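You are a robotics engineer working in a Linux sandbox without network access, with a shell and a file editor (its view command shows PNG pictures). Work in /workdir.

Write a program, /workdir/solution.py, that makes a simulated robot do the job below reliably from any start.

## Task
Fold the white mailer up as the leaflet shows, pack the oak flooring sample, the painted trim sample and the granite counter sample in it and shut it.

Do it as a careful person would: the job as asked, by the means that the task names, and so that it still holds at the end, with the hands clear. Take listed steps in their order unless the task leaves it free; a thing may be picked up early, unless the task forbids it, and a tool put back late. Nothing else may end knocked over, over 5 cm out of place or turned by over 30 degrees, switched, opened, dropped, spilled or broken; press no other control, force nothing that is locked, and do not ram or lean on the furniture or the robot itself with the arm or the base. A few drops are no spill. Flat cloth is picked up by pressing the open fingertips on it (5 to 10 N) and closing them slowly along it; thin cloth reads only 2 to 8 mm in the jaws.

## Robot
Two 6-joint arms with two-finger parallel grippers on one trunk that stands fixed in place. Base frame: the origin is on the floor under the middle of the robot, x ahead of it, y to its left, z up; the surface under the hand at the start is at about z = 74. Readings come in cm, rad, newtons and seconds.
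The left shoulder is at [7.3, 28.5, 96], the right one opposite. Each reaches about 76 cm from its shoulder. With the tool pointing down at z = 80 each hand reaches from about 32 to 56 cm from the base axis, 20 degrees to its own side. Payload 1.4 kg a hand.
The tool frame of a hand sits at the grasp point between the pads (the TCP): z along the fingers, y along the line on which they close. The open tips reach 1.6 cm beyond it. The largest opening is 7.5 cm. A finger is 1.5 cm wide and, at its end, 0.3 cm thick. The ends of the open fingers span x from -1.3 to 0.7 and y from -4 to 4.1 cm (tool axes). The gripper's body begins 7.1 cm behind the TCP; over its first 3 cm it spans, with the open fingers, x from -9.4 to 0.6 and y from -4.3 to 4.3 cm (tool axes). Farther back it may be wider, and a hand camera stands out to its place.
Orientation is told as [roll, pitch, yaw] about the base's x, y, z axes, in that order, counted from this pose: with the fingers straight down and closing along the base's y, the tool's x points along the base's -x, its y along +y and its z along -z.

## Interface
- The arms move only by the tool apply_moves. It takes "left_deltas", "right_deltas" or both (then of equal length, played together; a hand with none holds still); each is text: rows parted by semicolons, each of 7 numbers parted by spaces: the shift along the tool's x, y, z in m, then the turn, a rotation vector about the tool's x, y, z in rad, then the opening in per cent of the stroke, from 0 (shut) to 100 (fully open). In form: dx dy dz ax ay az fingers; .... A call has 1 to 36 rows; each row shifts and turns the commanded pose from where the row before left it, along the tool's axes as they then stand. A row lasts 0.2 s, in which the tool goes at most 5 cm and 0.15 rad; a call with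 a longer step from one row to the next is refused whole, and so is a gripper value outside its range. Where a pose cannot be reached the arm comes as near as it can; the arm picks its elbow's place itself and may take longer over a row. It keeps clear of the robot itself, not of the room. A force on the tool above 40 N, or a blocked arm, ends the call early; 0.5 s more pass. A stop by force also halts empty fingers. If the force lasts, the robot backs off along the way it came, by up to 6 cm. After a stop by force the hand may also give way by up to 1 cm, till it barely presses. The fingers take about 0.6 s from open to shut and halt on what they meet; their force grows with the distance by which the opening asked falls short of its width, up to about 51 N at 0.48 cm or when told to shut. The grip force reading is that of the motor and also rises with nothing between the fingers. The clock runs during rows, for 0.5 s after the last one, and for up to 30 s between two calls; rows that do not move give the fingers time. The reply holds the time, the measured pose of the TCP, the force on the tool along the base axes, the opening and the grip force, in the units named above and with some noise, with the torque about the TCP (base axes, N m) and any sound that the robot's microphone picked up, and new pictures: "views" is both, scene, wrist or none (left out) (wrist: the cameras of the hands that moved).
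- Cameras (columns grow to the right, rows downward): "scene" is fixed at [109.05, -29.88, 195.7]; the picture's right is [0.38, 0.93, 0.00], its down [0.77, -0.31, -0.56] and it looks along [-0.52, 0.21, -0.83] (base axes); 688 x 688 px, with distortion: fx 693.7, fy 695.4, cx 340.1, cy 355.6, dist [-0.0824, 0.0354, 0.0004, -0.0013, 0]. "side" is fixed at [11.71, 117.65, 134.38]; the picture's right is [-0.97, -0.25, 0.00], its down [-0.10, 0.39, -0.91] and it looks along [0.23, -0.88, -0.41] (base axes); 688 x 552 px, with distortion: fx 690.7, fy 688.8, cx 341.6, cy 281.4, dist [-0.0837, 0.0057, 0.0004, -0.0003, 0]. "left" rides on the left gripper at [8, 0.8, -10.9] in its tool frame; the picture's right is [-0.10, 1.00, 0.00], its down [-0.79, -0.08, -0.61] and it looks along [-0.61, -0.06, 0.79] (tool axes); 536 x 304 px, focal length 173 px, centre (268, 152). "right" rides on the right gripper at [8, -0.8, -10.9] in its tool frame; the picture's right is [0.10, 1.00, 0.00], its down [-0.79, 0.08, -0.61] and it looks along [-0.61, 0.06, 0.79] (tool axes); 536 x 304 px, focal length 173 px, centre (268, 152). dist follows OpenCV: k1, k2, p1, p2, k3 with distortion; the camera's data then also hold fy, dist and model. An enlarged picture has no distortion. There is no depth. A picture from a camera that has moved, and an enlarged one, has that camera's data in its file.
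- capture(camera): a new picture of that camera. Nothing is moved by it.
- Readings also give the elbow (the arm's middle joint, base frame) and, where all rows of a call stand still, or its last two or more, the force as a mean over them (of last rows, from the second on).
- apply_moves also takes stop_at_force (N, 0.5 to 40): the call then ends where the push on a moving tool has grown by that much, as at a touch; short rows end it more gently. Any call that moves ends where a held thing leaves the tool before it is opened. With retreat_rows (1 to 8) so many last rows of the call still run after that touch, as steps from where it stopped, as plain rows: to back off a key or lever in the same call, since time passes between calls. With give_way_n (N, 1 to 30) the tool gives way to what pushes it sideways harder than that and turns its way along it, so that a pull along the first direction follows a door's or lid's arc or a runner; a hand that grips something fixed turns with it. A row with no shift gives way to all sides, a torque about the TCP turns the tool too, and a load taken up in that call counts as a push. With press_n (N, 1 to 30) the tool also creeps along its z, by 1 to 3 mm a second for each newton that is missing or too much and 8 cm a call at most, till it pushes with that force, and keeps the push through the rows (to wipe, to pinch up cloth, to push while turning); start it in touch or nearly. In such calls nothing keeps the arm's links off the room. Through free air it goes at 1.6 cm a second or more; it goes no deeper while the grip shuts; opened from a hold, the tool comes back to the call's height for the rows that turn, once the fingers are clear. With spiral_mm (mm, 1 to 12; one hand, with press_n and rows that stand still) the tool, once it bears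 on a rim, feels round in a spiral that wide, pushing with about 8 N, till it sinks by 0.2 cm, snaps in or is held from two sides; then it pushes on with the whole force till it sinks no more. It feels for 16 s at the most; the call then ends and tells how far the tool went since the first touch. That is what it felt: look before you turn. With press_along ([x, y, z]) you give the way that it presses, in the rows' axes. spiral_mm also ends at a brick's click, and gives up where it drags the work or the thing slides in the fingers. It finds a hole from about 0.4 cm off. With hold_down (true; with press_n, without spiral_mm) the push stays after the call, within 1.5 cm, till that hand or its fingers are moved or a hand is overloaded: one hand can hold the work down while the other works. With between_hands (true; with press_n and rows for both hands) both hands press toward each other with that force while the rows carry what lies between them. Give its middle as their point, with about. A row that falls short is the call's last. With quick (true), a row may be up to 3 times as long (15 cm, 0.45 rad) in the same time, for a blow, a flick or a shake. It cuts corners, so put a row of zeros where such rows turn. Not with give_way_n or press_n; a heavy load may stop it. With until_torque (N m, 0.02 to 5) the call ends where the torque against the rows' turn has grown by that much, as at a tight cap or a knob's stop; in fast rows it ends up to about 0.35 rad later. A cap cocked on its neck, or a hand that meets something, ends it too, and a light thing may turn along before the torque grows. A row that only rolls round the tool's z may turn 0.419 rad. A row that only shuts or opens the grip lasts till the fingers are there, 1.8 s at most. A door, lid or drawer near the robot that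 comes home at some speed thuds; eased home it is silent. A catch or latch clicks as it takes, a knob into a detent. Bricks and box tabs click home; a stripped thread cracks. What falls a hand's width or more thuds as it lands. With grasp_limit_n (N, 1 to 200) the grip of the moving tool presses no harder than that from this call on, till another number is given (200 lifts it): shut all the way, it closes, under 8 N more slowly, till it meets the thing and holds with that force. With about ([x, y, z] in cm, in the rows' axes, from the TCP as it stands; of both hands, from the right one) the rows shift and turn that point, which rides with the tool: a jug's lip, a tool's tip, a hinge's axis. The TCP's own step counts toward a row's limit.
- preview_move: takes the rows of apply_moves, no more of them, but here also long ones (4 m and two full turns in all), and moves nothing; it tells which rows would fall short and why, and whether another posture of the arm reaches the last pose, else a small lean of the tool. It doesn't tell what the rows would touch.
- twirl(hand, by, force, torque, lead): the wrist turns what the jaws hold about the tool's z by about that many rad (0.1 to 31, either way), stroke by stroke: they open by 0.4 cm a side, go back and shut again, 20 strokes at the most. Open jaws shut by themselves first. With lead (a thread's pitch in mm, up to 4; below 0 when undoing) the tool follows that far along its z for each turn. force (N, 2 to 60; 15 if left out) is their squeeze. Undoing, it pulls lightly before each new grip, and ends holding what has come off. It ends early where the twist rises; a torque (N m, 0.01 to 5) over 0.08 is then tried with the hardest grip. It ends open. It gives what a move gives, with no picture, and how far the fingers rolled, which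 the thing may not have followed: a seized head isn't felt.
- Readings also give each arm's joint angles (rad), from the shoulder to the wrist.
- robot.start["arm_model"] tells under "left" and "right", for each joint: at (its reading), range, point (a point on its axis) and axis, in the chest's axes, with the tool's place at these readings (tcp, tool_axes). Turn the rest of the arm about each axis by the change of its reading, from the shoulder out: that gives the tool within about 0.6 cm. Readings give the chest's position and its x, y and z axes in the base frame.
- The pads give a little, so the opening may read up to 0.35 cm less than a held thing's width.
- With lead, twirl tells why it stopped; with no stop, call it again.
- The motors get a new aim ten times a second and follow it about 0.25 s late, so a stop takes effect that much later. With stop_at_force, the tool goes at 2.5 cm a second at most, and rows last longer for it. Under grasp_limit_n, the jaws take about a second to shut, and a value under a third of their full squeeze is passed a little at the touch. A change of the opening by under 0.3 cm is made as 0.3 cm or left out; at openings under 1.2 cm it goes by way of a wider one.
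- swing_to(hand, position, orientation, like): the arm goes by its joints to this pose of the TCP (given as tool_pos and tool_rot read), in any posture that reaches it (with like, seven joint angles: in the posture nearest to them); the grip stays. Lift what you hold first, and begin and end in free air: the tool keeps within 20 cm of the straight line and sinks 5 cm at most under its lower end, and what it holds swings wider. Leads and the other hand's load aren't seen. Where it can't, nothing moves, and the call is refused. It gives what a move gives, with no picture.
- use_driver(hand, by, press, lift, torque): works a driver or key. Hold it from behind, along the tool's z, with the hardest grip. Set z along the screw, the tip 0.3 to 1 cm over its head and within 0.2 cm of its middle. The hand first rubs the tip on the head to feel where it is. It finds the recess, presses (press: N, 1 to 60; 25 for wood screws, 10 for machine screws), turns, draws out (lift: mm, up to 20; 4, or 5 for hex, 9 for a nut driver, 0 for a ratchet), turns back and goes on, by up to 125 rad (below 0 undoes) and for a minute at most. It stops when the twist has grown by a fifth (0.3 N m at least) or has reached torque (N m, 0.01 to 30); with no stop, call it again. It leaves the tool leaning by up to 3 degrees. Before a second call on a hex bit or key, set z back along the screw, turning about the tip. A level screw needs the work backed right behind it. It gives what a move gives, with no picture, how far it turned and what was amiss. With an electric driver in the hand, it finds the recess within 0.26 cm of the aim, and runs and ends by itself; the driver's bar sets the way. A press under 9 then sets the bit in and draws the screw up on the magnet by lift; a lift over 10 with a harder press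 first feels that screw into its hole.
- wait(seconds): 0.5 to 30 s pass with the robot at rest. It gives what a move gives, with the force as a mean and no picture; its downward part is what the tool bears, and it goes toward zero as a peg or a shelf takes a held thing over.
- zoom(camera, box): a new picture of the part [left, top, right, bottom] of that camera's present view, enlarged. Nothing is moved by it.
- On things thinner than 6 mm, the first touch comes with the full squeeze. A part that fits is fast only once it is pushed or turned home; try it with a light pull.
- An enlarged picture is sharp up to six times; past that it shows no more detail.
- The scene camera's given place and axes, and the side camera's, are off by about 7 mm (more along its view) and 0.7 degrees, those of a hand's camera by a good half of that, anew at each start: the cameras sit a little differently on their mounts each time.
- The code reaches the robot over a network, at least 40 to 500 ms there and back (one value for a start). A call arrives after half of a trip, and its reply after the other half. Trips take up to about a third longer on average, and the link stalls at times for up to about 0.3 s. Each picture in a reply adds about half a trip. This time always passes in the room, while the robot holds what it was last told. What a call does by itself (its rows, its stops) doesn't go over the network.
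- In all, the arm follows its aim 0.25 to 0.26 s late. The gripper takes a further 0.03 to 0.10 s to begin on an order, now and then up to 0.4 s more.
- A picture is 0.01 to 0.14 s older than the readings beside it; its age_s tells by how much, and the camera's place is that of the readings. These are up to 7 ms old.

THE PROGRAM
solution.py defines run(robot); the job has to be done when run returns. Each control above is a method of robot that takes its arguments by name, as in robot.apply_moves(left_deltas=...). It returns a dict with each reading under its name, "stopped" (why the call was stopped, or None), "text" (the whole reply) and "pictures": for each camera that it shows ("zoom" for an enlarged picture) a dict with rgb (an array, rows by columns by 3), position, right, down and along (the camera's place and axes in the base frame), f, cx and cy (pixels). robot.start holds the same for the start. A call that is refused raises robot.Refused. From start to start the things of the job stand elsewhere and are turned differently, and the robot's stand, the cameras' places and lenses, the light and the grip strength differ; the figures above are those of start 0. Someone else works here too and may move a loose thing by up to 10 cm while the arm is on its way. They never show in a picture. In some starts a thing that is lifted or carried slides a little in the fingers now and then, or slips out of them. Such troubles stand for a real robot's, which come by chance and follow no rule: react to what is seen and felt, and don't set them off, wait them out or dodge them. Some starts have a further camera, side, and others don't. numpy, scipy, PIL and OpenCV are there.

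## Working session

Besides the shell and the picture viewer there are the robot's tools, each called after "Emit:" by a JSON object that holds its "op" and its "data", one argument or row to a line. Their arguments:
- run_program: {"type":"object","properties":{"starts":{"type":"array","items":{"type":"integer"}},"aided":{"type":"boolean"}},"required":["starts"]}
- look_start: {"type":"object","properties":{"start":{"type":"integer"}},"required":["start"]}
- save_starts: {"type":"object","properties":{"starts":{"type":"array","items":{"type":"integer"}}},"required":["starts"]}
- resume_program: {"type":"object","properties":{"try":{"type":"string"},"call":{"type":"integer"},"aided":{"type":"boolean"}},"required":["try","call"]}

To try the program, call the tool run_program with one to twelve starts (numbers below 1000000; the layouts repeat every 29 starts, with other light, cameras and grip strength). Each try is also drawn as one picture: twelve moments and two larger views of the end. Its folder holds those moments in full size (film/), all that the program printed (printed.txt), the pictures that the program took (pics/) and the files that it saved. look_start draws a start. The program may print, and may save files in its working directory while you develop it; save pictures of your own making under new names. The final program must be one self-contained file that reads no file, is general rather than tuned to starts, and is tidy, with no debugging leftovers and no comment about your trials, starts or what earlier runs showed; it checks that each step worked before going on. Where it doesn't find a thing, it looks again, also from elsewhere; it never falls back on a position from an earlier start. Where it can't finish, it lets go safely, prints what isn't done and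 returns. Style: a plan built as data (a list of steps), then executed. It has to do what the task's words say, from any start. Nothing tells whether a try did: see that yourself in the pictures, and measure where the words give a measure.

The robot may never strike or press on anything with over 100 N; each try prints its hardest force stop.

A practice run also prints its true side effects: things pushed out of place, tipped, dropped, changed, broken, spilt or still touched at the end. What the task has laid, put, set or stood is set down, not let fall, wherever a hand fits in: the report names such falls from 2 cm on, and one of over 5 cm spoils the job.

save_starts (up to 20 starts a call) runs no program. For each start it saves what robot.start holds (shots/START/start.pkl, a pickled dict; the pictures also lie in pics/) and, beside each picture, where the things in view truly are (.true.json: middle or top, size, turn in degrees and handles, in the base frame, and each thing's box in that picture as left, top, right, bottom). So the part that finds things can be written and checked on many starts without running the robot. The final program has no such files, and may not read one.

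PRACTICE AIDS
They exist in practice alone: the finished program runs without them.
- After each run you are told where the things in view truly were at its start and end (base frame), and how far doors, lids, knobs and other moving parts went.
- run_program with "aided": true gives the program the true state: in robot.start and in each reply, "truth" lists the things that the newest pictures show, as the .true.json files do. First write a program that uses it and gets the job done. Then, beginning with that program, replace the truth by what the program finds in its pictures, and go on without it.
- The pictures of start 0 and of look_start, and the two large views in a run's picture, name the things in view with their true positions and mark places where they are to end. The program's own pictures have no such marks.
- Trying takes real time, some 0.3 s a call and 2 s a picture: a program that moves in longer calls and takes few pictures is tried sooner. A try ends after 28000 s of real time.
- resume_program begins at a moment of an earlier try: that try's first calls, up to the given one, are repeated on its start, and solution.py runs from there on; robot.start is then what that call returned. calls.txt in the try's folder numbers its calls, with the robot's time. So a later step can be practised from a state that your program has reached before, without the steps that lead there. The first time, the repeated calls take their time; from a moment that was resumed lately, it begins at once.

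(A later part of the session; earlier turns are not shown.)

```bash
cd /workdir/dev; cat src/40_hands.py src/45_samples.py
```

```text
# ---------------------------------------------------------------- moves in the mailer's frame

def tool(heading=0, lean=0, bank=0):
    """A turn of the left tool: about the vertical, then fingers forward, then fingers toward its right."""
    return about(Z, heading) @ about(Y, -lean) @ about(X, -bank) @ DOWN


def moved(key, start, end):
    """The key as it lies once the mailer has gone from one place to another."""
    turn = about(Z, end[2] - start[2])
    return key._replace(position=vec(*end[:2], 0) + turn @ (key.position - vec(*start[:2], 0)), turn=turn @ key.turn)


def apart(place, other):
    return np.linalg.norm((place - other) * (1, 1, 0.25))


BEAM = corners(13, np.arange(-38, 39, 1.5), (85, 88.5, 92))
HAND_BOXES = np.array([((-2.5, -1, -0.4), (0.6, 1, 1.6)), ((-5, -1.5, -2.5), (0.6, 1.5, -0.4)),
                       ((-9.4, -2.1, -5.6), (0.6, 2.1, -3.5)), ((-9.4, -4.3, -7.8), (0.6, 4.3, -5.6)),
                       ((-8, -3.2, -27), (-1.2, 3.2, -7.8)), ((-2, -1.8, -13), (9.8, 1.8, -10.6))])


def clearance(key, points):
    """How near the hand at a key comes to any of the points."""
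    local = ((points - key.position) @ key.turn)[:, None]
    low, high = (HAND_BOXES[:, end] + way * key.gap / 2 * np.outer(np.arange(6) < 3, Y) for end, way in ((0, -1), (1, 1)))
    return np.linalg.norm(np.maximum(0, np.maximum(low - local, local - high)), axis=2).min(initial=99)


BASE = np.zeros(3)
LOOKOUTS = (((35, 36, 25), 0, 10), ((30, 14, 24), 0, 0), ((26, 42, 24), 30, 0), ((36, 22, 26), 0, 22))
LETTING_GO = {"front wall": (3, (0, 3, 6)), "back ear": (3, (-1, 0, 6)), "side": (3, (-2, 0, 8)),
              "lid": (3, (0, 11, 3)), "wing": (5, (0, 11, 2))}


class Hands:
    """The moves that the steps are made of."""

    def __init__(self, robot):
        self.rig = Rig(robot)
        self.arms, self.eyes = self.rig.arms, Eyes(self.rig)
        self.holds, self.attempt = {}, 0

    def frame(self, side, place=None):
        """The matrix and origin that take the mailer's frame, mirrored for the right side, to the base."""
        x, y, heading = self.eyes.place if place is None else place
        return about(Z, heading) @ np.diag([1, side, 1]), vec(x, y, TABLE)

    def key(self, side, at, turn, gap=0, finger=0, push=(0, 0, 0), pace=3, place=None):
        """The key with the fingertips' middle (or the pad of finger +1 or -1) at a point."""
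        axes, origin = self.frame(side, place)
        position = origin + axes @ (vec(*at) - turn @ (FINGERTIP + finger * gap / 2 * Y))
        return Key(position, axes @ turn @ np.diag([1, side, 1]), gap, axes @ vec(*push), pace)

    def tip(self, side, finger=0):
        """Where the fingertips have got to."""
        arm, (axes, origin) = self.arms[side], self.frame(side)
        position, turn = arm.pose()
        return axes.T @ (position + turn @ (FINGERTIP + side * finger * arm.gap / 2 * Y) - origin)

    def ease(self, side, *keys):
        """The least room that the keys leave to the joints' limits and the robot's beam; below 0 where there is none."""
        return min(min(10 * self.arms[side].solve(key.position, key.turn)[1] - 0.7, clearance(key, BEAM) - 4.3) for key in keys)

    def expect(self, side, **creases):
        for name, (angle, spread) in creases.items():
            self.eyes.expect(sided(side, name.replace("_", " ")), angle, spread)

    def look(self, side=None, **creases):
        """Looks, with the creases just worked at about (angle, spread). A mailer that is held can't have gone astray."""
        self.expect(side, **creases)
        require(self.eyes.look() or self.holds, "the mailer is not to be seen")

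    def move(self, side, *keys, **options):
        self.rig.move({side: keys}, **options)

    def route(self, side, key, height):
        """Keys that go up to the height, swing over and come down to the key."""
        arm = self.arms[side]
        start, end = (k._replace(position=vec(*k.position[:2], max(k.position[2], TABLE + height + 1.6)),
                                 push=np.zeros(3), pace=4) for k in (arm.key, key))
        return [arm.key._replace(push=np.zeros(3))] * 2 * bool(arm.key.push.any()) + [start] + arm.swing(start, end) + [key]

    def travel(self, keys, height=9):
        """Brings the hands to keys in free air."""
        self.release(*keys)
        paths = {side: self.route(side, key, height) for side, key in keys.items()}
        if len(paths) == 2:
            shifts = [key.position[1] - self.arms[side].key.position[1] for side, key in keys.items()]
            behind = RIGHT if sum(shifts) > 0 else LEFT
            paths[behind] = [self.arms[behind].key] * int(min(6, abs(sum(shifts)) / 4)) + paths[behind]
        self.rig.move(paths)
        for side in keys:
            self.rig.settle(side)

    def reach(self, keys, height=9):
        """Travels to keys by the mailer and looks; follows it if it has been moved meanwhile."""
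        before = self.eyes.place
        self.travel(keys, height)
        self.look()
        if apart(before, self.eyes.place) > 2:
            self.travel({side: moved(key, before, self.eyes.place) for side, key in keys.items()}, height)
            self.look()

    def rest_key(self, side):
        x, y, _ = self.eyes.place
        return self.key(side, (-4, 25, 13), tool(-30, 15), FULL_GAP, place=(max(x, 36), y, 0))

    def survey(self, *names):
        """Looks over the table from one place after another, till the mailer and these samples are found."""
        self.eyes.tables = []
        for number, (at, heading, lean) in enumerate(LOOKOUTS):
            self.travel({side: self.key(side, at, tool(heading, lean), FULL_GAP, place=BASE) for side in SIDES})
            missing = [] if self.eyes.survey() else ["mailer"]
            if number:
                missing += [name for name in names if not self.eyes.find(name, self.eyes.tables, vec(40, 0), 100)]
                if not missing:
                    return
        raise Trouble("the %s is not to be seen" % missing[0])

    def let_go(self, side, gap, away):
        """Eases off where the hand stands, opens it and takes it away."""
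        arm = self.arms[side]
        key = Key(*arm.pose(), arm.key.gap, np.zeros(3), 3)
        self.move(side, key, key._replace(gap=gap), key._replace(gap=gap), key._replace(gap=gap, position=key.position + away))

    def release(self, *sides):
        for side in sides:
            if side in self.holds:
                gap, away = LETTING_GO[self.holds.pop(side)]
                self.let_go(side, gap, self.frame(side)[0] @ away)

    def holding(self, side, part):
        return self.holds.get(side) == part and self.arms[side].gap > 0.12

    def note_hold(self, side, part, least, most):
        require(least < self.arms[side].gap < most, "the %s is not in the jaws" % part)
        self.holds[side] = part

    def carry(self, sides, place):
        """Takes the mailer to a place with the hands that grip it."""
        start = self.eyes.place
        self.rig.move({side: [moved(self.arms[side].key, start, on)._replace(push=-3 * Z, pace=1.2)
                              for on in np.linspace(start, place, 5)[1:]] for side in sides})
        self.eyes.expect_at(place)
        self.look()

    def press_keys(self, side, at, turn, force):
        """The keys above a point of the flat card, on it and pressing on it."""
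        return (self.key(side, (*at, 2.5), turn), self.key(side, (*at, 0), turn, pace=1.3),
                self.key(side, (*at, CARD), turn, push=-force * Z))

    def arrive(self, side, key, height=9, hold=((4, 6), tool(-10, 5, 15), 20)):
        """Brings one hand to a key in free air, and the other down on the blank's floor unless it is there already."""
        other, (above, _, pressing) = self.arms[-side].key, self.press_keys(-side, *hold)
        if other.push.any() and np.linalg.norm(other.position - pressing.position) < 1.2:
            self.reach({side: key}, height)
        else:
            before = self.eyes.place
            self.reach({side: key, -side: above}, height)
            require(apart(before, self.eyes.place) < 2.5, "the blank has been moved")
            self.move(-side, *self.press_keys(-side, *hold)[1:])

    def lift_edge(self, side, hinge, width):
        """Presses a pad against a side flap's edge and swings it upright, while the other hand holds the blank.

        A short first stroke leaves the edge a little off the table, where the pad gets a sure purchase on it.
        """
        def key(at, **more):
            return self.key(side, at, turn, 5.5, 1, **more)

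        def preload():
            return [key(edge, push=-share * press * Y - 3.5 * Z, pace=0.8) for share in (0, 0.5, 1)]

        def swung(angle, load=1):
            ray, onward = vec(0, cos(angle), sin(angle)), vec(0, -sin(angle), cos(angle))
            push = np.interp(angle, (0, 10), (-1, 1.5)) * onward - np.interp(angle, (20, 60), (press, 3)) * ray
            return key(edge - width * Y + np.interp(angle, (70, 105), (width, width - 1)) * ray, push=load * push, pace=5)

        edge, press, turn = vec(*hinge, 0) + width * Y, 7.5, tool(0, 0, (11, 8, 14, 11, 6, 17)[self.attempt % 6])
        self.arrive(side, key(edge + 1.4 * Y + 2.6 * Z))
        self.move(side, key(edge + 1.4 * Y - 0.2 * Z, pace=1.4), key(edge + 1.4 * Y, push=-3 * Z), *preload())
        edge = self.tip(side, 1) - max(0, (self.tip(side, 1) - edge)[1] - 0.3) * Y
        self.move(side, *map(swung, (0, 5, 10, 16, 22)), swung(22, 0), key(edge + Y + Z), key(edge + Y),
                  key(edge + Y, push=-3 * Z), *preload(), *map(swung, (0, 7, 16, 32, 46, 61, 75, 90, 90, 90, 90)),
                  swung(90, 0), key(edge - width * Y + vec(0, 1.5, 14), pace=2))

    def crease(self, side, hinge, flat, normal, radius, turn, start, end, dwell, force, overlap=0):
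        """Keys that push a flap round its hinge with the shut fingers, keep it there and let it come back.

        While the flap is too low for the tips to get under it, its edge lies `overlap` up the fingers.
        """
        def key(angle, push, pace=1.4):
            ray, onward = cos(angle) * flat + sin(angle) * normal, cos(angle) * normal - sin(angle) * flat
            at = hinge + radius * ray - 0.6 * onward
            if overlap and turn[:, 2] @ onward < 0:
                at = at + overlap * (ray + turn[:, 2])
            return self.key(side, at, turn, push=push * onward, pace=pace)

        keys = [key(angle, force) for angle in np.linspace(start, end, 2 + int((end - start) / 20))]
        return keys + keys[-1:] * round(dwell / 0.2) + [key(end - 20, 0), key(end - 40, 0)]


# ---------------------------------------------------------------- room to work in, and the samples

Grip = namedtuple("Grip", "side place lean")
Grip.__doc__ = "A hand across a sample; the place is that of a mailer whose floor the sample would lie on, lengthwise."
PACKING_LEANS, ALL_LEANS = (25, 32, 40), (12, 0, 25, 32, 40, -8, -16)


def rim_points(name, place):
    """Points round a sample at a place."""
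    outline = placed(sample_outline(name), place)
    return np.vstack(np.linspace(outline, np.roll(outline, 1, 0), 5, endpoint=False))


def seen_from(place, points):
    return (points - place[:2]) @ about(Z, place[2])[:2, :2]


def cells_at(cells, points):
    rows, columns = (np.clip(np.round((points[..., n] - GRID[0, 0, n]) / CELL), 0, cells.shape[n] - 1).astype(int) for n in (0, 1))
    return cells[rows, columns]


def room_in(cells):
    """For each cell, the distance to the nearest one that is not free; below 0 within those."""
    inside, outside = (cv2.distanceTransform(np.uint8(part), cv2.DIST_L2, 5) for part in (cells, ~cells))
    return CELL * (inside - outside)


def way(start, end, count):
    """Places from one to another that keep a blank's far end back as long as they can."""
    places, shares = np.linspace(start, end, count), np.linspace(0, 1, count)
    places[:, 0] = start[0] + (end[0] - start[0]) * (shares ** 2 if end[0] > start[0] else 1 - (1 - shares) ** 2)
    return places


class Tidier(Hands):
    """Chooses where to work, and handles the samples."""

    def __init__(self, robot):
        super().__init__(robot)
        self.table = self.work = self.bench = None
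        self.packed, self.way_back = [], []

    def choose_places(self):
        """Finds the things, and a place for the folding where both arms reach well and the blank lies on bare table."""
        def cost(place):
            return (np.maximum(0, 1 - cells_at(room, placed(rim, place))).sum() / 2
                    + abs(place[0] - 36.5) + abs(place[1]) / 2 + abs(place[2]) / 2)

        self.survey(*SAMPLES)
        self.table = self.eyes.free_table()
        room, rim = room_in(self.table), MARK_POINT[MARK_POINT[:, 0] > -7]
        self.work = min(corners(np.arange(34.5, 41.1, 0.5), np.arange(-14, 15), (-8, -4, 0, 4, 8)), key=cost)
        self.bench = vec(max(38, self.work[0] + 1), self.work[1] / 2, 0)

    def needed_room(self):
        """The cells that the blank passes over, and those beside it that the hands need."""
        beside = vec((-13, 27), (11, 27), (11, -27), (-13, -27))
        return (footprint([placed(panel.outline, place) for panel in PANELS.values()
                           for place in (*way(self.eyes.place, self.work, 6), self.bench)], 1.5)
                | footprint([placed(beside, place) for place in (self.work, self.bench)])
                | (np.abs(GRID[..., 1] - self.bench[1]) < 20))

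    def bare_table(self, name):
        """The cells that are free for a sample."""
        return self.table & ~footprint([self.eyes.outline(other) for other in self.eyes.samples if other != name], 1)

    def grip_key(self, grip, height, gap=FULL_GAP, **more):
        at = (0, 0, 0.35 + 0.55 * abs(sin(grip.lean)) + height)
        return self.key(grip.side, at, tool(-90, grip.lean), gap, place=grip.place, **more)

    def grip_ease(self, name, grip):
        others = [np.c_[rim_points(other, place), np.full(20, TABLE + THICKNESS)]
                  for other, place in self.eyes.samples.items() if other != name]
        rims, low = self.eyes.rims(), self.grip_key(grip, 0)
        return min(self.ease(grip.side, low, self.grip_key(grip, 6)), clearance(low, rims[rims[:, 2] > TABLE + 1.2]) - 1.5,
                   *(clearance(low, points) - 0.4 for points in others))

    def best_grip(self, name, place, leans):
        """The easiest grip on a sample at a place, with the first of the leans that leaves room enough; or None."""
        side = LEFT if place[1] > self.bench[1] else RIGHT
        grips = [Grip(side, vec(*place[:2], wrapped(place[2] + turn - 90 * side) + 90 * side), lean)
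                 for lean in leans for turn in (90, -90)]
        eases = [min(1, self.grip_ease(name, grip)) for grip in grips]
        return grips[np.argmax(eases)] if max(eases) > 0 else None

    def parking(self, name, grip, keep_out):
        """The grip with which to put a sample down, near by, where it is out of the way and easy to pack."""
        arm, room = self.arms[grip.side], room_in(self.bare_table(name) & ~keep_out)
        places = corners(np.arange(28, 58, 1.5), grip.side * np.arange(22, 58, 1.5), np.arange(-30, 151, 30) * grip.side)
        rooms = np.array([cells_at(room, placed(rim_points(name, (0, 0, 90)), place)).min() for place in places])
        costs = (np.linalg.norm(places[:, :2] - grip.place[:2], axis=1) + np.abs(places[:, 2] - grip.place[2]) / 20
                 + 12 * np.maximum(0, 2.5 - rooms) + np.maximum(0, np.linalg.norm(places[:, :2] - arm.base[:2], axis=1) - 44))
        for place in places[np.argsort(costs)[:300]]:
            goal = grip._replace(place=place)
            if self.grip_ease(name, goal) > 0.3 and self.best_grip(name, place + (0, 0, 90), PACKING_LEANS[:1]):
                return goal
        raise Trouble("there is no room for the " + name)

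    def find_sample(self, name):
        """Looks for a sample where it should be, or else all over the table; tells whether the first look found it."""
        self.eyes.look(name)
        found = self.eyes.find_again(name)
        if not found:
            self.survey(name)
        return found

    def travel_over_table(self, side, key):
        """Takes one hand to a key beside the mailer, round its standing parts."""
        if self.eyes.rims()[:, 2].max() > TABLE + 9:
            self.travel({side: self.rest_key(side), -side: self.rest_key(-side)}, 10)
        self.travel({side: key}, 7)

    def approach(self, name, side, key):
        """Brings a hand to a key over a sample; tells whether that still lies where it was seen."""
        before = self.eyes.samples[name]
        self.travel_over_table(side, key)
        if not self.find_sample(name):
            self.travel_over_table(side, key)
        shift = self.eyes.samples[name] - before
        return np.linalg.norm((*shift[:2], wrapped(shift[2], 180) / 8)) < 2.5

    def hover(self, name, *choices):
        """Brings a hand over a sample, with one of the first choice of leans that allows a grip; gives the grip or None."""
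        def choose():
            return next(filter(None, (self.best_grip(name, self.eyes.samples[name], leans) for leans in choices)), None)

        for _ in range(4):
            grip = choose()
            if grip is None:
                return None
            if self.approach(name, grip.side, self.grip_key(grip, 6)):
                place = self.eyes.samples[name]
                return grip._replace(place=vec(*place[:2], grip.place[2] + wrapped(place[2] + 90 - grip.place[2], 180)))
        raise Trouble("the %s does not stay where it is seen" % name)

    def grasp(self, name, grip):
        self.move(grip.side, self.grip_key(grip, 3), self.grip_key(grip, 0, pace=1.2), *[self.grip_key(grip, 0, 0)] * 3, grasp_limit_n=60)
        self.check_load(name, grip.side)
        self.way_back = [(grip.side, self.arms[grip.side].key)]

    def check_load(self, name, side):
        require(abs(self.arms[side].gap - SAMPLES[name].width) < 0.7, "the %s is not in the jaws" % name)

    def convey(self, name, side, *keys):
        self.move(side, *keys, carrying=True)
        self.check_load(name, side)
        self.way_back += [(side, key) for key in keys]

    def skim(self, grip, goal):
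        """Keys that take a sample to above another place, just high enough to clear the others."""
        count = 2 + int(apart(grip.place, goal.place) / 3)
        return [self.grip_key(grip, 2.3, 0, pace=1.2),
                *(self.grip_key(grip._replace(place=place), 2.3, 0) for place in np.linspace(grip.place, goal.place, count))]

    def set_down(self, name, grip, height, gap, rise):
        """Lowers the sample till it bears on what is at that height, and leaves it."""
        self.convey(name, grip.side, self.grip_key(grip, height + 1, 0, pace=1.8), self.grip_key(grip, height, 0, pace=0.6),
                    self.grip_key(grip, height, 0, push=-3 * Z))
        self.way_back = []
        self.move(grip.side, *[self.grip_key(grip, height, gap)] * 4, self.grip_key(grip, rise, gap, pace=2))

    def put_back(self):
        """Takes a sample that is still in the jaws back to where it came from."""
        keys, self.way_back = self.way_back, []
        if keys and self.arms[keys[0][0]].gap > 4:
            self.move(keys[0][0], *(key._replace(pace=1.5) for _, key in keys[::-1]))

    def drag(self, name):
        """Draws a far sample within reach with the fingertips pressed on it."""
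        def key(at, height, **more):
            heading = np.degrees(np.arctan2(*(at - base)[::-1]))
            return self.key(side, (0, 0, THICKNESS + 0.4 + height), tool(0, lean), place=(*at, heading), **more)

        def cost(goal):
            room = cells_at(rooms, rim_points(name, place) + np.linspace(0, goal - place[:2], 8)[2:, None]).min()
            return (np.linalg.norm(goal - place[:2]) + 8 * max(0, 2 - room) + 3 * abs(np.linalg.norm(goal - base) - 44)
                    + 2 * max(0, 27 - side * (goal[1] - self.bench[1])))

        place = self.eyes.samples[name]
        side = LEFT if place[1] > self.bench[1] else RIGHT
        base = self.arms[side].base[:2]
        distance = np.linalg.norm(place[:2] - base)
        near, lean = np.interp(distance, (63, 69), (-0.6, 1.2)) * unit(base - place[:2]), np.interp(distance, (45, 64), (25, 48))
        require(self.ease(side, key(place[:2] + near, 0)) > -0.5, "the %s is out of reach" % name)
        if not self.approach(name, side, key(place[:2] + near, 6, gap=FULL_GAP)):
            return
        place = self.eyes.samples[name]
        rooms = room_in(self.bare_table(name) & ~footprint([placed(panel.outline, self.eyes.place) for panel in PANELS.values()]))
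        goal = min(corners(np.arange(30, 58, 1.5), side * np.arange(10, 58, 1.5), 0)[:, :2], key=cost)
        start, end, pull = place[:2] + near, goal + near, 2.5 * unit(vec(*goal - place[:2], 0))
        self.move(side, key(start, 1.5), key(start, -0.2, pace=0.8), *[key(start, 0)._replace(push=-10 * Z)] * 3,
                  *(key(start + (end - start) * share ** 2, 0, pace=1.2)._replace(push=pull - 10 * Z) for share in np.linspace(0.1, 1, 10)),
                  key(end, 0), key(end, 0), key(end, 3), key(end, 6, gap=FULL_GAP))
        self.eyes.samples[name] = vec(*goal, place[2])
        self.find_sample(name)

    def shift(self, name, keep_out):
        """Brings a sample nearer, or parks it outside of some cells."""
        grip = self.hover(name, ALL_LEANS)
        if grip is None:
            return self.drag(name)
        goal = self.parking(name, grip, keep_out)
        self.grasp(name, grip)
        self.convey(name, grip.side, *self.skim(grip, goal))
        self.set_down(name, goal, 0, FULL_GAP, 6)
        self.eyes.samples[name] = goal.place + (0, 0, 90)
        self.find_sample(name)

    def make_room(self):
        """Parks the samples that lie in the way, the nearest first, and those that would be hard to pack."""
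        keep_out = self.needed_room()
        for _ in range(9):
            awkward = [name for name, place in self.eyes.samples.items()
                       if cells_at(keep_out, rim_points(name, place)).any() or not self.best_grip(name, place, PACKING_LEANS)]
            if not awkward:
                return
            self.shift(min(awkward, key=lambda name: self.eyes.samples[name][0]), keep_out)
        raise Trouble("the %s is still in the way" % awkward[0])
```

```bash
cd /workdir/dev; cat src/50_steps.py src/60_plan.py
```

```text
# ---------------------------------------------------------------- the steps

HANDLE = 56


class Job(Tidier):
    """Each step goes on from the state that it finds, and ends by checking its result."""

    def __init__(self, robot):
        super().__init__(robot)
        self.locked = set()

    def lay_out_blank(self, slack=2.5):
        """Has the flat blank at the place for the folding, with room round it."""
        if self.attempt > 1:
            self.survey(*SAMPLES)
            self.make_room()
        for go in range(7):
            if apart(self.eyes.place, self.work) < (1 + go / 8 if go else slack):
                return
            self.slide_blank()
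        raise Trouble("the blank does not follow the fingers")

    def slide_blank(self):
        """Drags the blank by a fingertip on each side."""
        def path(side, at, turn):
            return [self.key(side, (*at, CARD), turn, push=-8 * Z, pace=2, place=place) for place in places]

        def stance(side):
            stances = [((along, 13), tool(heading, lean)) for along in (0, 4, -4) for heading, lean in ((-65, 10), (-90, 10), (-40, 25))]
            return max(stances, key=lambda choice: min(1, self.ease(side, *path(side, *choice)[::len(places) - 1])))

        count = 3 + int(apart(self.eyes.place, self.work) / 1.2)
        places = way(self.eyes.place, self.work, count)
        stances = {side: stance(side) for side in SIDES}
        self.reach({side: self.press_keys(side, *stances[side], 8)[0] for side in SIDES})
        places, paths = way(self.eyes.place, self.work, count), {}
        for side in SIDES:
            keys = path(side, *stances[side])
            pulled = [key._replace(push=key.push + 6.5 * unit(key.position - last.position + 1e-6)) for last, key in zip(keys, keys[1:])]
            eased = keys[-1]._replace(push=np.zeros(3))
            paths[side] = [*self.press_keys(side, *stances[side], 8)[1:], *pulled, pulled[-1], eased, eased,
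                           eased._replace(position=eased.position + 5 * Z)]
        self.rig.move(paths)
        self.eyes.expect_at(0.25 * places[0] + 0.75 * self.work)
        self.look()

    def fold_back_ear(self, side):
        """Lifts a back ear and lays it over, so that it comes to rest upright."""
        self.lay_out_blank()
        if self.eyes.angle("back ear", side) < 26:
            self.lift_edge(side, (8.4 - 0.5 * (self.attempt % 3), 9), 4.85)
            self.look(side, back_ear=(35, 22))
            require(self.eyes.angle("back ear", side) > 26, "the ear stays down")
        turn, hinge = tool(0, 12, 25), vec(8.4, 9, 0.15)
        self.arrive(side, self.key(side, hinge + (0, 6, 6), turn), 7)
        self.move(side, self.key(side, hinge + (0, 6, 1), turn, pace=2),
                  *self.crease(side, hinge, Y, Z, 3.6, turn, 30, 172, 1.6, 2, 1.2), self.key(side, hinge + (0, 0, 8), turn))
        self.look(side, back_ear=(78, 22))
        require(self.eyes.angle("back ear", side) > 72, "the ear springs back")

    def lift_inner_wall(self, side):
        if self.eyes.inner_rise(side) < 25:
            self.lay_out_blank()
            self.lift_edge(side, (0, 16.9), 6.9)
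            self.look(side, wall_top=(16, 8), inner_wall=(20, 20))
            require(self.eyes.inner_rise(side) > 25, "the inner wall stays down")

    def flap_key(self, side, angle, along, gap, pitch=0, slide=0, **more):
        """The key with the jaws on an inner wall that stands at an angle, with the floor tipped about its front crease."""
        tip, hinge = about(Y, -pitch), vec(-5.4, 0, 0.15)
        at = vec(2, 16.9 + along * cos(angle), 0.4 + along * sin(angle))
        return self.key(side, hinge + tip @ (at - hinge) + slide * X, tip @ tool(0, 0, 90 - angle), gap, **more)

    def take_inner_wall(self, side):
        def by_edge(beyond, **more):
            return self.key(side, edge - beyond * turn[:, 2], turn, 4.5, **more)

        rise, turn = max(self.eyes.inner_rise(side), 33), tool(0, 0, 90 - HANDLE)
        edge = vec(2, 16.9 + 6.9 * cos(rise), 0.3 + 6.9 * sin(rise))
        self.arrive(side, by_edge(3), 11)
        self.move(side, by_edge(-1.6, pace=1.6), self.flap_key(side, HANDLE, 3.2, 4.5, pace=1),
                  *[self.flap_key(side, HANDLE, 2.4, 0)] * 3, self.flap_key(side, HANDLE, 2.4, 0, push=-2 * Z), grasp_limit_n=60)
        require(self.arms[side].gap > 0.12, "the inner wall is not in the jaws")

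    def crease_front_wall(self):
        """Tips the floor forward by a side flap, so that the table bends the front wall."""
        side = SIDES[self.attempt % 4 < 2]
        self.lift_inner_wall(side)
        self.lay_out_blank()
        self.take_inner_wall(side)
        self.travel({-side: self.rest_key(-side)})
        most = 49.4 - self.eyes.place[0]
        keys = [self.flap_key(side, HANDLE, 2.4, 0, pitch, min(most, 3 * sin(2 * pitch) + 33 * (1 - cos(pitch))), push=-3 * Z, pace=1.8)
                for pitch in np.linspace(0, 72, 13)]
        ending = [self.flap_key(side, 42, along, gap, 0, 0.7) for along, gap in ((2.4, 0), (2.4, 3), (2.4, 3), (9.5, 3))]
        self.move(side, *keys, *keys[-1:] * 7, *keys[::-1], *ending)
        self.eyes.expect_at(self.eyes.place + (0.7, 0, 0))
        self.look(side, front_wall=(27, 14), wall_top=(12, 8), inner_wall=(28, 13))
        require(self.eyes.angle("front wall") > 20, "the front wall stays down")

    def wall_key(self, side, height, gap, **more):
        """The key with the jaws over the upright front wall's top edge."""
        return self.key(side, (-5.4, 5.3, height), tool(-90, 41), gap, **more)

    def stand_front_wall(self):
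        """Bends the front wall well past upright with the near finger's pad, so that it stays standing."""
        def key(angle, shift=(0, 0, 0), force=3, pace=1.4):
            ray, onward = vec(-cos(angle), 0, sin(angle)), vec(sin(angle), 0, cos(angle))
            at = vec(-5.4, 5, 0.15) + (7.06 * ray - 2 * Z if angle < 90 else 5.06 * ray) - 0.15 * onward + shift
            return self.key(LEFT, at, tool(-90, 30), np.interp(angle, (45, 110), (7, 3.2)), -1,
                            push=force * (onward - np.interp(angle, (40, 70), (1, 0)) * ray), pace=pace)

        if self.eyes.angle("front wall") < 20:
            self.crease_front_wall()
        self.lay_out_blank()
        start = max(self.eyes.angle("front wall"), 27)
        self.arrive(LEFT, key(start, (-1.3, 0, 6), 0, 3), 10, ((4.2, 4), tool(-10, 5, 24), 21))
        self.move(LEFT, key(start, (-1.3, 0, 0), 0, 2), key(start, force=0), *map(key, np.linspace(start, 145, 8)), *[key(145)] * 3)
        on_ears = self.tip(LEFT, -1)[2]
        for force in range(14, 32, 2):
            self.move(LEFT, *[key(145)._replace(push=force * self.frame(LEFT)[0] @ vec(0.3, 0, -0.95))] * 3)
            if on_ears - self.tip(LEFT, -1)[2] > 1.1:
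                break
        self.rig.wait(4)
        self.move(LEFT, key(145), key(145), key(130, force=0), key(100, force=0), self.wall_key(LEFT, 5.4, 5, pace=1.5))
        for side in SIDES:
            self.expect(side, front_ear=(-32, 18))
        self.look(front_wall=(88, 20))
        require(self.eyes.angle("front wall") > 86 - 3 * self.attempt, "the front wall springs back")

    def hold_front_wall(self, side):
        if self.holding(side, "front wall"):
            return
        if np.linalg.norm(self.arms[side].key.position - self.wall_key(side, 5.4, 5).position) > 1.5:
            self.reach({side: self.wall_key(side, 10, 5)})
        self.move(side, self.wall_key(side, 5.4, 5, pace=2), *[self.wall_key(side, 5.4, 0)] * 2,
                  self.wall_key(side, 5.4, 0, push=-7 * Z), grasp_limit_n=40)
        self.note_hold(side, "front wall", 0.12, 0.6)
        self.expect(side, front_wall=(90, 3))

    def fold_front_ear(self, side):
        self.hold_front_wall(-side)
        turn, hinge = tool(-90, 46, 8), vec(-5.7, 9, 4.2)
        start = min(0, self.eyes.angle("front ear", side))
        behind = hinge + about(Z, -start) @ vec(-2.3, 3.4, 0)
        self.reach({side: self.key(side, behind + 6 * Z, turn)})
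        self.move(side, self.key(side, behind, turn, pace=2),
                  *self.crease(side, hinge, Y, X, 3.4, turn, start, 160, 2.0, 1.5), self.key(side, hinge + (3, 3, 6), turn))
        self.look(side, front_ear=(80, 25))
        require(self.eyes.angle("front ear", side) > 72, "the ear springs back")

    def take_back_ear(self, side):
        def key(gap, back=0, **more):
            wall, turn = self.eyes.angle("back wall"), tool(0, 5)
            at = vec(5.4, 9, 0.15) + about(Y, -wall) @ vec(4.2, 0, 2.3)
            return self.key(side, at - back * turn[:, 2], turn, gap, **more)

        self.reach({side: key(4, 5)})
        self.move(side, key(4, 4), key(4, pace=1.5), key(0), key(0), grasp_limit_n=60)
        self.note_hold(side, "back ear", 0.12, 0.6)

    def swing_back_wall(self, side, goal):
        """Turns the back wall to an angle by the ear in the jaws."""
        def key(angle):
            turn = about(-axes[:, 1] * side, angle - wall)
            return Key(hinge + turn @ (held.position - hinge), turn @ held.turn, 0, -(3 + angle / 20) * Z, 1)

        wall, held, (axes, origin) = self.eyes.angle("back wall"), self.arms[side].key, self.frame(side)
        hinge = origin + axes @ vec(5.4, 0, 0.15)
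        self.move(side, *map(key, np.linspace(wall, goal, 2 + int(abs(goal - wall) / 7))))
        self.look(back_wall=(goal, 5))

    def raise_back_wall(self):
        """Takes the back wall up hand over hand by its ears, and leaves the right hand holding it."""
        if not self.holding(RIGHT, "back ear"):
            if not self.holding(LEFT, "back ear"):
                self.hold_front_wall(RIGHT)
                self.take_back_ear(LEFT)
                self.swing_back_wall(LEFT, 48)
            self.take_back_ear(RIGHT)
            self.carry(SIDES, self.bench)
        if LEFT in self.holds:
            self.release(LEFT)
            self.move(LEFT, self.scoop_key(LEFT, 24, 12, 10, 48, pace=4))
        if abs(self.eyes.angle("back wall") - 90) > 4:
            self.swing_back_wall(RIGHT, 90)
        require(self.holding(RIGHT, "back ear") and abs(self.eyes.angle("back wall") - 90) < 5, "the back wall is not upright")

    def scoop_key(self, side, y, z, lean, bank, gap=0, pace=1.2, **more):
        """The key with the inner finger's tip at a point of the side's cross-section."""
        return self.key(side, (0.8, y, z), about(X, -bank) @ tool(0, lean), gap, -1, pace=pace, **more)

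    def raise_side(self, side):
        """Lifts the outer wall by the foot of the inner one, gets under it and pushes it upright."""
        def by_foot(angle):
            ray = vec(0, cos(angle), sin(angle))
            return self.scoop_key(side, *(vec(0, 9.33, 0.15) + 8.1 * ray)[1:], 10, 48, push=-3 * ray)

        if self.eyes.angle("outer wall", side) < 18:
            edge = 16.9 + 6.9 * cos(max(25, self.eyes.inner_rise(side)))
            self.reach({side: self.scoop_key(side, edge + 2.5, 3.5, 10, 48)}, 10)
            self.move(side, self.scoop_key(side, edge + 1, 0.9, 10, 48), self.scoop_key(side, 18.6, 0.8, 10, 48),
                      *map(by_foot, (5, 15, 25, 35, 45, 55, 65, 65)),
                      self.scoop_key(side, 17.5, 5.5, 10, 48), self.scoop_key(side, 18, 1.6, 10, 48))
            self.look(side, outer_wall=(22, 13))
            require(self.eyes.angle("outer wall", side) > 12, "the side wall stays down")
        else:
            self.reach({side: self.scoop_key(side, 22, 3.5, 10, 48)}, 14)
            self.move(side, self.scoop_key(side, 18, 1.6, 10, 48))
        self.move(side, *(self.scoop_key(side, *point) for point in (
            (15.2, 1.2, 10, 48), (14.7, 3.7, 16, 56), (13.6, 6.8, 24, 64, 3), (11.8, 10, 34, 64, 6.4),
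            (8.8, 10.9, 42, 58, 7), (6, 10, 42, 50, 6.4))))
        self.look(side, outer_wall=(78, 25), wall_top=(self.eyes.angle("wall top", side) + 5, 8),
                  inner_wall=(self.eyes.angle("inner wall", side) + 15, 15))
        require(self.eyes.angle("outer wall", side) > 55, "the side wall has not come up")

    def ridge_key(self, side, z, gap, force=0, **more):
        """The key with the jaws astride a rolled side and the palm toward its ridge."""
        return self.key(side, (1.5, 9, z), tool(0, 42), gap, push=-force * Z, **more)._replace(lever=vec(0.6, 0, -5.6))

    def seat_side(self, side):
        """Presses the ridge level, squeezes the inner wall home and eases off, till both tabs click into their slots."""
        def press(gap, force, rows=1):
            return [self.ridge_key(side, 2.2, gap, force, pace=1)] * rows

        before = self.rig.clicks
        self.move(side, self.ridge_key(side, 3.2, 3, pace=1), *press(2.4, 8), grasp_limit_n=60)
        for squeeze in (19, 17, 20, 12, 20, 8, 14):
            self.move(side, *press(2.4, 19, 7), *press(2.4, squeeze), *press(0, squeeze, 6))
            self.move(side, *press(1.4, 20, 4))
            if self.rig.clicks - before >= 2:
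                break
            self.move(side, *(key for force in range(18, 4, -2) for key in press(2, force)))
        require(self.rig.clicks - before >= 2, "the tabs do not click home")
        self.locked.add(side)
        self.move(side, *press(2, 22, 4), *press(2, 12), *press(0, 12, 4), grasp_limit_n=25)
        self.note_hold(side, "side", 0.5, 1.5)

    def hold_side(self, side):
        if not self.holding(side, "side"):
            self.reach({side: self.ridge_key(side, 9, 3)}, 11)
            self.move(side, self.ridge_key(side, 3.5, 3, pace=1.5), *[self.ridge_key(side, 3.5, 0)] * 3,
                      self.ridge_key(side, 3.5, 0, 6), grasp_limit_n=25)
            self.note_hold(side, "side", 0.5, 1.5)

    def lock_side(self, side):
        """Rolls a side over both ears and locks it, while the other hand holds the mailer."""
        if side in self.locked:
            return
        if -side in self.locked:
            self.hold_side(-side)
        else:
            self.raise_back_wall()
        self.raise_side(side)
        self.move(side, *(self.scoop_key(side, y, z, 42, bank, gap) for y, z, bank, gap in (
            (4.8, 8.3, 34, 5.8), (4.4, 6.3, 16, 5.4), (5.2, 4.6, 5, 4.4))))
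        self.look(side, outer_wall=(90, 5), wall_top=(27, 10), inner_wall=(100, 10))
        self.seat_side(side)
        self.look(side, outer_wall=(90, 2), wall_top=(87, 2), inner_wall=(93, 2), front_ear=(90, 2), back_ear=(90, 2))

    def place_box(self, slack=3):
        """Has the open box standing free, where both hands reach it."""
        if apart(self.eyes.place, self.bench) > slack:
            if not self.holds:
                self.hold_side(LEFT if self.eyes.place[1] > self.bench[1] else RIGHT)
            self.carry(list(self.holds), self.bench)
        if self.holds:
            self.release(*SIDES)
            self.look()
        require(min(self.eyes.angle("outer wall", side) for side in SIDES) > 75, "a side has come open")

    def pack(self, name):
        """Lays a sample in the box, on top of those that are there."""
        self.place_box()
        grip = self.hover(name, PACKING_LEANS)
        if grip is None:
            self.shift(name, self.needed_room())
            raise Trouble("the %s lies awkwardly" % name)
        require(apart(self.eyes.place, self.bench) < 4, "the box has been moved")
        box = grip._replace(place=self.eyes.place)
        beside = box._replace(place=vec(*placed((-1, 20 * grip.side), box.place), box.place[2]))
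        self.grasp(name, grip)
        self.convey(name, grip.side, *self.skim(grip, beside))
        self.look()
        box = grip._replace(place=self.eyes.place)
        self.convey(name, grip.side, self.grip_key(beside, 9, 0), self.grip_key(box, 9, 0))
        self.set_down(name, box, CARD + THICKNESS * len(self.packed), SAMPLES[name].width + 0.5, 11)
        self.packed.append(name)
        self.move(grip.side, self.grip_key(beside, 11, SAMPLES[name].width + 0.5))

    def on_lid(self, tilt, bend, beyond, y):
        """A point on the tuck, or for `beyond` below 0 on the lid, with the lid tilted forward from upright."""
        angle = tilt + bend * (beyond > 0)
        hinge = vec(5.4, y, 7.2)
        return hinge + 10.39 * vec(-sin(tilt), 0, cos(tilt)) + beyond * vec(-sin(angle), 0, cos(angle))

    def lid_tilt(self):
        return self.eyes.angle("back wall") + self.eyes.angle("lid") - 90

    def hold_lid(self, side):
        """Clamps the lid's edge together with the flat wing beside it."""
        def clamp(tilt, y, gap, **more):
            return self.key(side, self.on_lid(tilt, 0, -6.3, y), about(Y, -tilt) @ tool(-89, 73), gap, **more)

        self.reach({side: clamp(self.lid_tilt(), 16, 5), -side: self.wing_key(-side, -15, 10, 1)}, 14)
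        tilt = self.lid_tilt()
        self.move(side, clamp(tilt, 7.2, 5, pace=2), *[clamp(tilt, 7.2, 0)] * 3, clamp(0, 7.2, 0, push=-5 * Z), grasp_limit_n=200)
        self.note_hold(side, "lid", 0.12, 0.6)
        self.look(lid=(0, 4))

    def wing_key(self, side, angle, radius, gap, **more):
        """The key with the jaws' front finger at an angle round a wing's hinge."""
        turn = tool(np.interp(angle, (60, 140), (-78, -89)), 70)
        return self.key(side, (5.4 - radius * sin(angle), 8.2 + radius * cos(angle), 11.4), turn, gap, -1, **more)

    def pinch_wing(self, side):
        """Sweeps a wing forward with one finger and squeezes it against the lid."""
        if self.holding(side, "wing"):
            return
        start = self.wing_key(side, -15, 10, 1)
        if np.linalg.norm(self.arms[side].key.position - start.position) > 3:
            self.reach({side: start}, 14)
        self.move(side, self.wing_key(side, -15, 8, 1), self.wing_key(side, -20, 4.2, 1),
                  *(self.wing_key(side, angle, radius, gap, pace=1.2) for angle, radius, gap in (
                      (10, 4.2, 0), (35, 4.2, 2), (60, 4.2, 5), (85, 4, 6), (110, 3.6, 6), (130, 3.4, 5))),
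                  self.wing_key(side, 160, 3, 2.4, pace=1), *[self.wing_key(side, 174, 3, 0)] * 6, grasp_limit_n=40)
        self.note_hold(side, "wing", 0.4, 1.5)
        self.expect(side, wing=(172, 3), lid=(0, 4))

    def fold_tuck(self):
        """Sweeps the tuck forward and down with one finger and squeezes it against the lid, which the right hand holds."""
        def key(bend, radius, force=0, gap=None, aside=0, pace=1.4):
            turn = tool(np.interp(bend, (70, 130), (-80, -89)), 70)
            gap = np.interp(bend, (20, 80), (2, 6.6)) if gap is None else gap
            return self.key(LEFT, self.on_lid(0, bend, radius, aside + np.interp(bend, (100, 150), (3.6, 5.2))), turn, gap, -1,
                            push=force * vec(-cos(bend), 0, -sin(bend)), pace=pace)

        def braced(key):
            return held._replace(push=-key.push * (1, 1, 0.5), lever=held.turn.T @ (key.position - held.position))

        if not self.holding(RIGHT, "wing"):
            self.place_box(6)
            if self.eyes.angle("wing", LEFT) < 45:
                self.hold_lid(LEFT)
            self.pinch_wing(RIGHT)
        self.release(LEFT)
        self.carry((RIGHT,), self.bench)
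        held, behind = self.arms[RIGHT].key, min(0, self.lid_tilt() * 3.4 + self.eyes.angle("tuck")) - 25
        self.reach({LEFT: key(behind, 5.2, aside=9, pace=3)}, 20)
        self.move(LEFT, key(behind, 5.2, pace=2), key(-5, 5.2))
        force, bend = 6, 25
        for _ in range(9):
            keys = [key(angle, np.interp(angle, (20, 100), (5, 3.7)), force) for angle in (bend - 10, bend)]
            self.rig.move({LEFT: keys, RIGHT: [braced(k) for k in keys]})
            lag = (keys[-1].position - self.arms[LEFT].pose()[0]) @ unit(keys[-1].push)
            force = np.clip(force + 1.3 * lag, 4.5, 10)
            if lag < 1:
                if bend == 125:
                    break
                bend += 25
        self.rig.move({LEFT: [key(145, 3.4, 3, 3.4, pace=0.8), key(165, 3, 1, 1.4, pace=0.8), *[key(174, 2.8, 0, 0)] * 20],
                       RIGHT: [held]}, grasp_limit_n=30)
        self.move(LEFT, key(150, 3.4, 0, 3.5), key(120, 4.4, 0, 6), key(80, 5, 0, 6), key(80, 5, 0, 6, 11, 3), self.wing_key(LEFT, -15, 10, 1))
        self.look(tuck=(80, 28))
        require(self.eyes.angle("tuck") > 76, "the tuck springs back")

    def fold_wings(self):
        for side in (RIGHT, LEFT):
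            self.pinch_wing(side)
        self.rig.wait(3)
        self.holds.clear()
        self.rig.move({side: [self.wing_key(side, 130, 3.4, 5, pace=1.5), self.wing_key(side, 90, 4, 6), self.wing_key(side, 30, 9, 6)]
                       for side in SIDES})
        for side in SIDES:
            self.expect(side, wing=(100, 20))
        self.look()
        require(min(self.eyes.angle("wing", side) for side in SIDES) > 85, "a wing springs back")

    def lid_key(self, tilt, roll, lean, gap=FULL_GAP, **more):
        """The key with the back finger on the lid's outside."""
        turn = tool(-78, lean) @ about(Z, roll)
        return self.key(LEFT, self.on_lid(tilt, 0, -3.3, 5.3) + 0.15 * Z - 0.55 * turn[:, 0], turn, gap, 1, **more)

    def lower_lid(self):
        """Brings the lid down with one finger on its back, while the other steers the tuck in behind the front wall."""
        def straddle(tilt, bend, down=3.3, y=5.3, slack=0, **more):
            ends = self.on_lid(tilt, bend, -3.3, y), self.on_lid(tilt, bend, down, y)
            fingers, span = tool(-78, 70)[:, 2], ends[0] - ends[1]
            span = span - Y * (span @ fingers) / fingers[1]
            turn = np.column_stack([cross(unit(span), fingers), unit(span), fingers])
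            gap = min(FULL_GAP, np.linalg.norm(span) + 0.35 + slack)
            return self.key(LEFT, sum(ends) / 2 - (0.55 + slack / 2) * turn[:, 0], turn, gap, **more)

        beside = {LEFT: straddle(self.lid_tilt(), self.eyes.angle("tuck"), y=13, slack=2), RIGHT: self.wing_key(RIGHT, 30, 14, 6)}
        self.reach(beside, 9)
        tilt, bend = self.lid_tilt(), self.eyes.angle("tuck")
        self.move(LEFT, straddle(tilt, bend, slack=2, pace=2), straddle(tilt, bend))
        force, stages = 4.5, [((12, 100), (24, 110)), ((36, 116), (46, 120, 3.2)), ((56, 122, 3), (64, 122, 2.7))]
        for _ in range(6):
            keys = [straddle(*point, pace=1, push=force * vec(-0.25, 0, -1)) for point in stages[0]]
            self.move(LEFT, *keys)
            lag = self.arms[LEFT].pose()[0][2] - keys[-1].position[2]
            self.expect(LEFT, lid=(stages[0][-1][0], 7), tuck=(stages[0][-1][1], 10))
            self.eyes.look()
            force = np.clip(force + 1.5 * lag, 2, 10)
            stages = stages[1:] if lag < 0.7 else [stages[0][-1:]] + stages[1:]
            if not stages:
                break
        down = dict(pace=0.8, push=-force * Z)
        self.move(LEFT, straddle(71, 114, 2.2, **down), self.lid_key(76, 10, 66, 5.5, **down),
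                  self.lid_key(83, -5, 58, **down), self.lid_key(90, -10, 45, **down))

    def shut_lid(self):
        if self.lid_tilt() < 72:
            self.lower_lid()
        else:
            self.reach({LEFT: self.lid_key(50, -10, 45)}, 14)
            self.move(LEFT, self.lid_key(90, -10, 45, pace=1))
        self.move(LEFT, *[self.lid_key(90, -10, 45, push=-12 * Z)] * 10, self.lid_key(90, -10, 45),
                  self.key(LEFT, (-3, 8, 14), tool(-78, 45), FULL_GAP, pace=1.5))
        self.expect(LEFT, lid=(85, 22), tuck=(92, 8))
        self.reach({side: self.rest_key(side) for side in SIDES}, 14)
        require(self.lid_tilt() > 85, "the lid springs up")

    def back_off(self, give_up=False):
        """Takes the hands that hold nothing, or both, away from the work, and sees how things stand."""
        self.put_back()
        if give_up:
            self.release(*SIDES)
        for side, arm in self.arms.items():
            if not self.holding(side, self.holds.get(side, "nothing")):
                self.holds.pop(side, None)
                if arm.key.position[2] < TABLE + 22:
                    self.let_go(side, min(FULL_GAP, arm.gap + (0.8 if arm.gap > 4 else 2.5)), 4 * Z - 5 * arm.key.turn[:, 2])
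        if not (give_up or self.eyes.look() or self.holds):
            self.survey()


# ---------------------------------------------------------------- the plan

Step = namedtuple("Step", "what action arguments tries", defaults=[(), 4])

PLAN = [
    Step("find the mailer and the samples", Job.choose_places, tries=2),
    Step("make room for the folding", Job.make_room),
    Step("lay out the blank", Job.lay_out_blank, (1,)),
    Step("crease the left back ear", Job.fold_back_ear, (LEFT,), 8),
    Step("crease the left inner wall", Job.lift_inner_wall, (LEFT,), 8),
    Step("crease the right back ear", Job.fold_back_ear, (RIGHT,), 8),
    Step("crease the right inner wall", Job.lift_inner_wall, (RIGHT,), 8),
    Step("stand the front wall up", Job.stand_front_wall, tries=6),
    Step("fold the right front ear in", Job.fold_front_ear, (RIGHT,)),
    Step("fold the left front ear in", Job.fold_front_ear, (LEFT,)),
    Step("raise the back wall", Job.raise_back_wall),
    Step("roll the left side over and lock it", Job.lock_side, (LEFT,)),
    Step("roll the right side over and lock it", Job.lock_side, (RIGHT,)),
    Step("stand the box free", Job.place_box, (1,)),
    *(Step("pack the " + name, Job.pack, (name,), 6) for name in SAMPLES),
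    Step("fold the tuck", Job.fold_tuck),
    Step("fold the wings", Job.fold_wings),
    Step("shut the lid", Job.shut_lid),
]


def perform(job, step, troubles):
    """Tries a step till its check holds; gives what was last amiss, or None."""
    for job.attempt in range(step.tries):
        try:
            if job.attempt:
                job.back_off()
            return step.action(job, *step.arguments)
        except troubles as trouble:
            amiss = str(trouble)
    return amiss


def run(robot):
    job, troubles = Job(robot), (Trouble, robot.Refused)
    for number, step in enumerate(PLAN):
        amiss = perform(job, step, troubles)
        if amiss:
            perform(job, Step("let go", Job.back_off, (True,), 2), troubles)
            print("Could not %s: %s. Not done: %s." % (step.what, amiss, "; ".join(left.what for left in PLAN[number:])))
            return
    print("The mailer is folded, packed and shut.")
```

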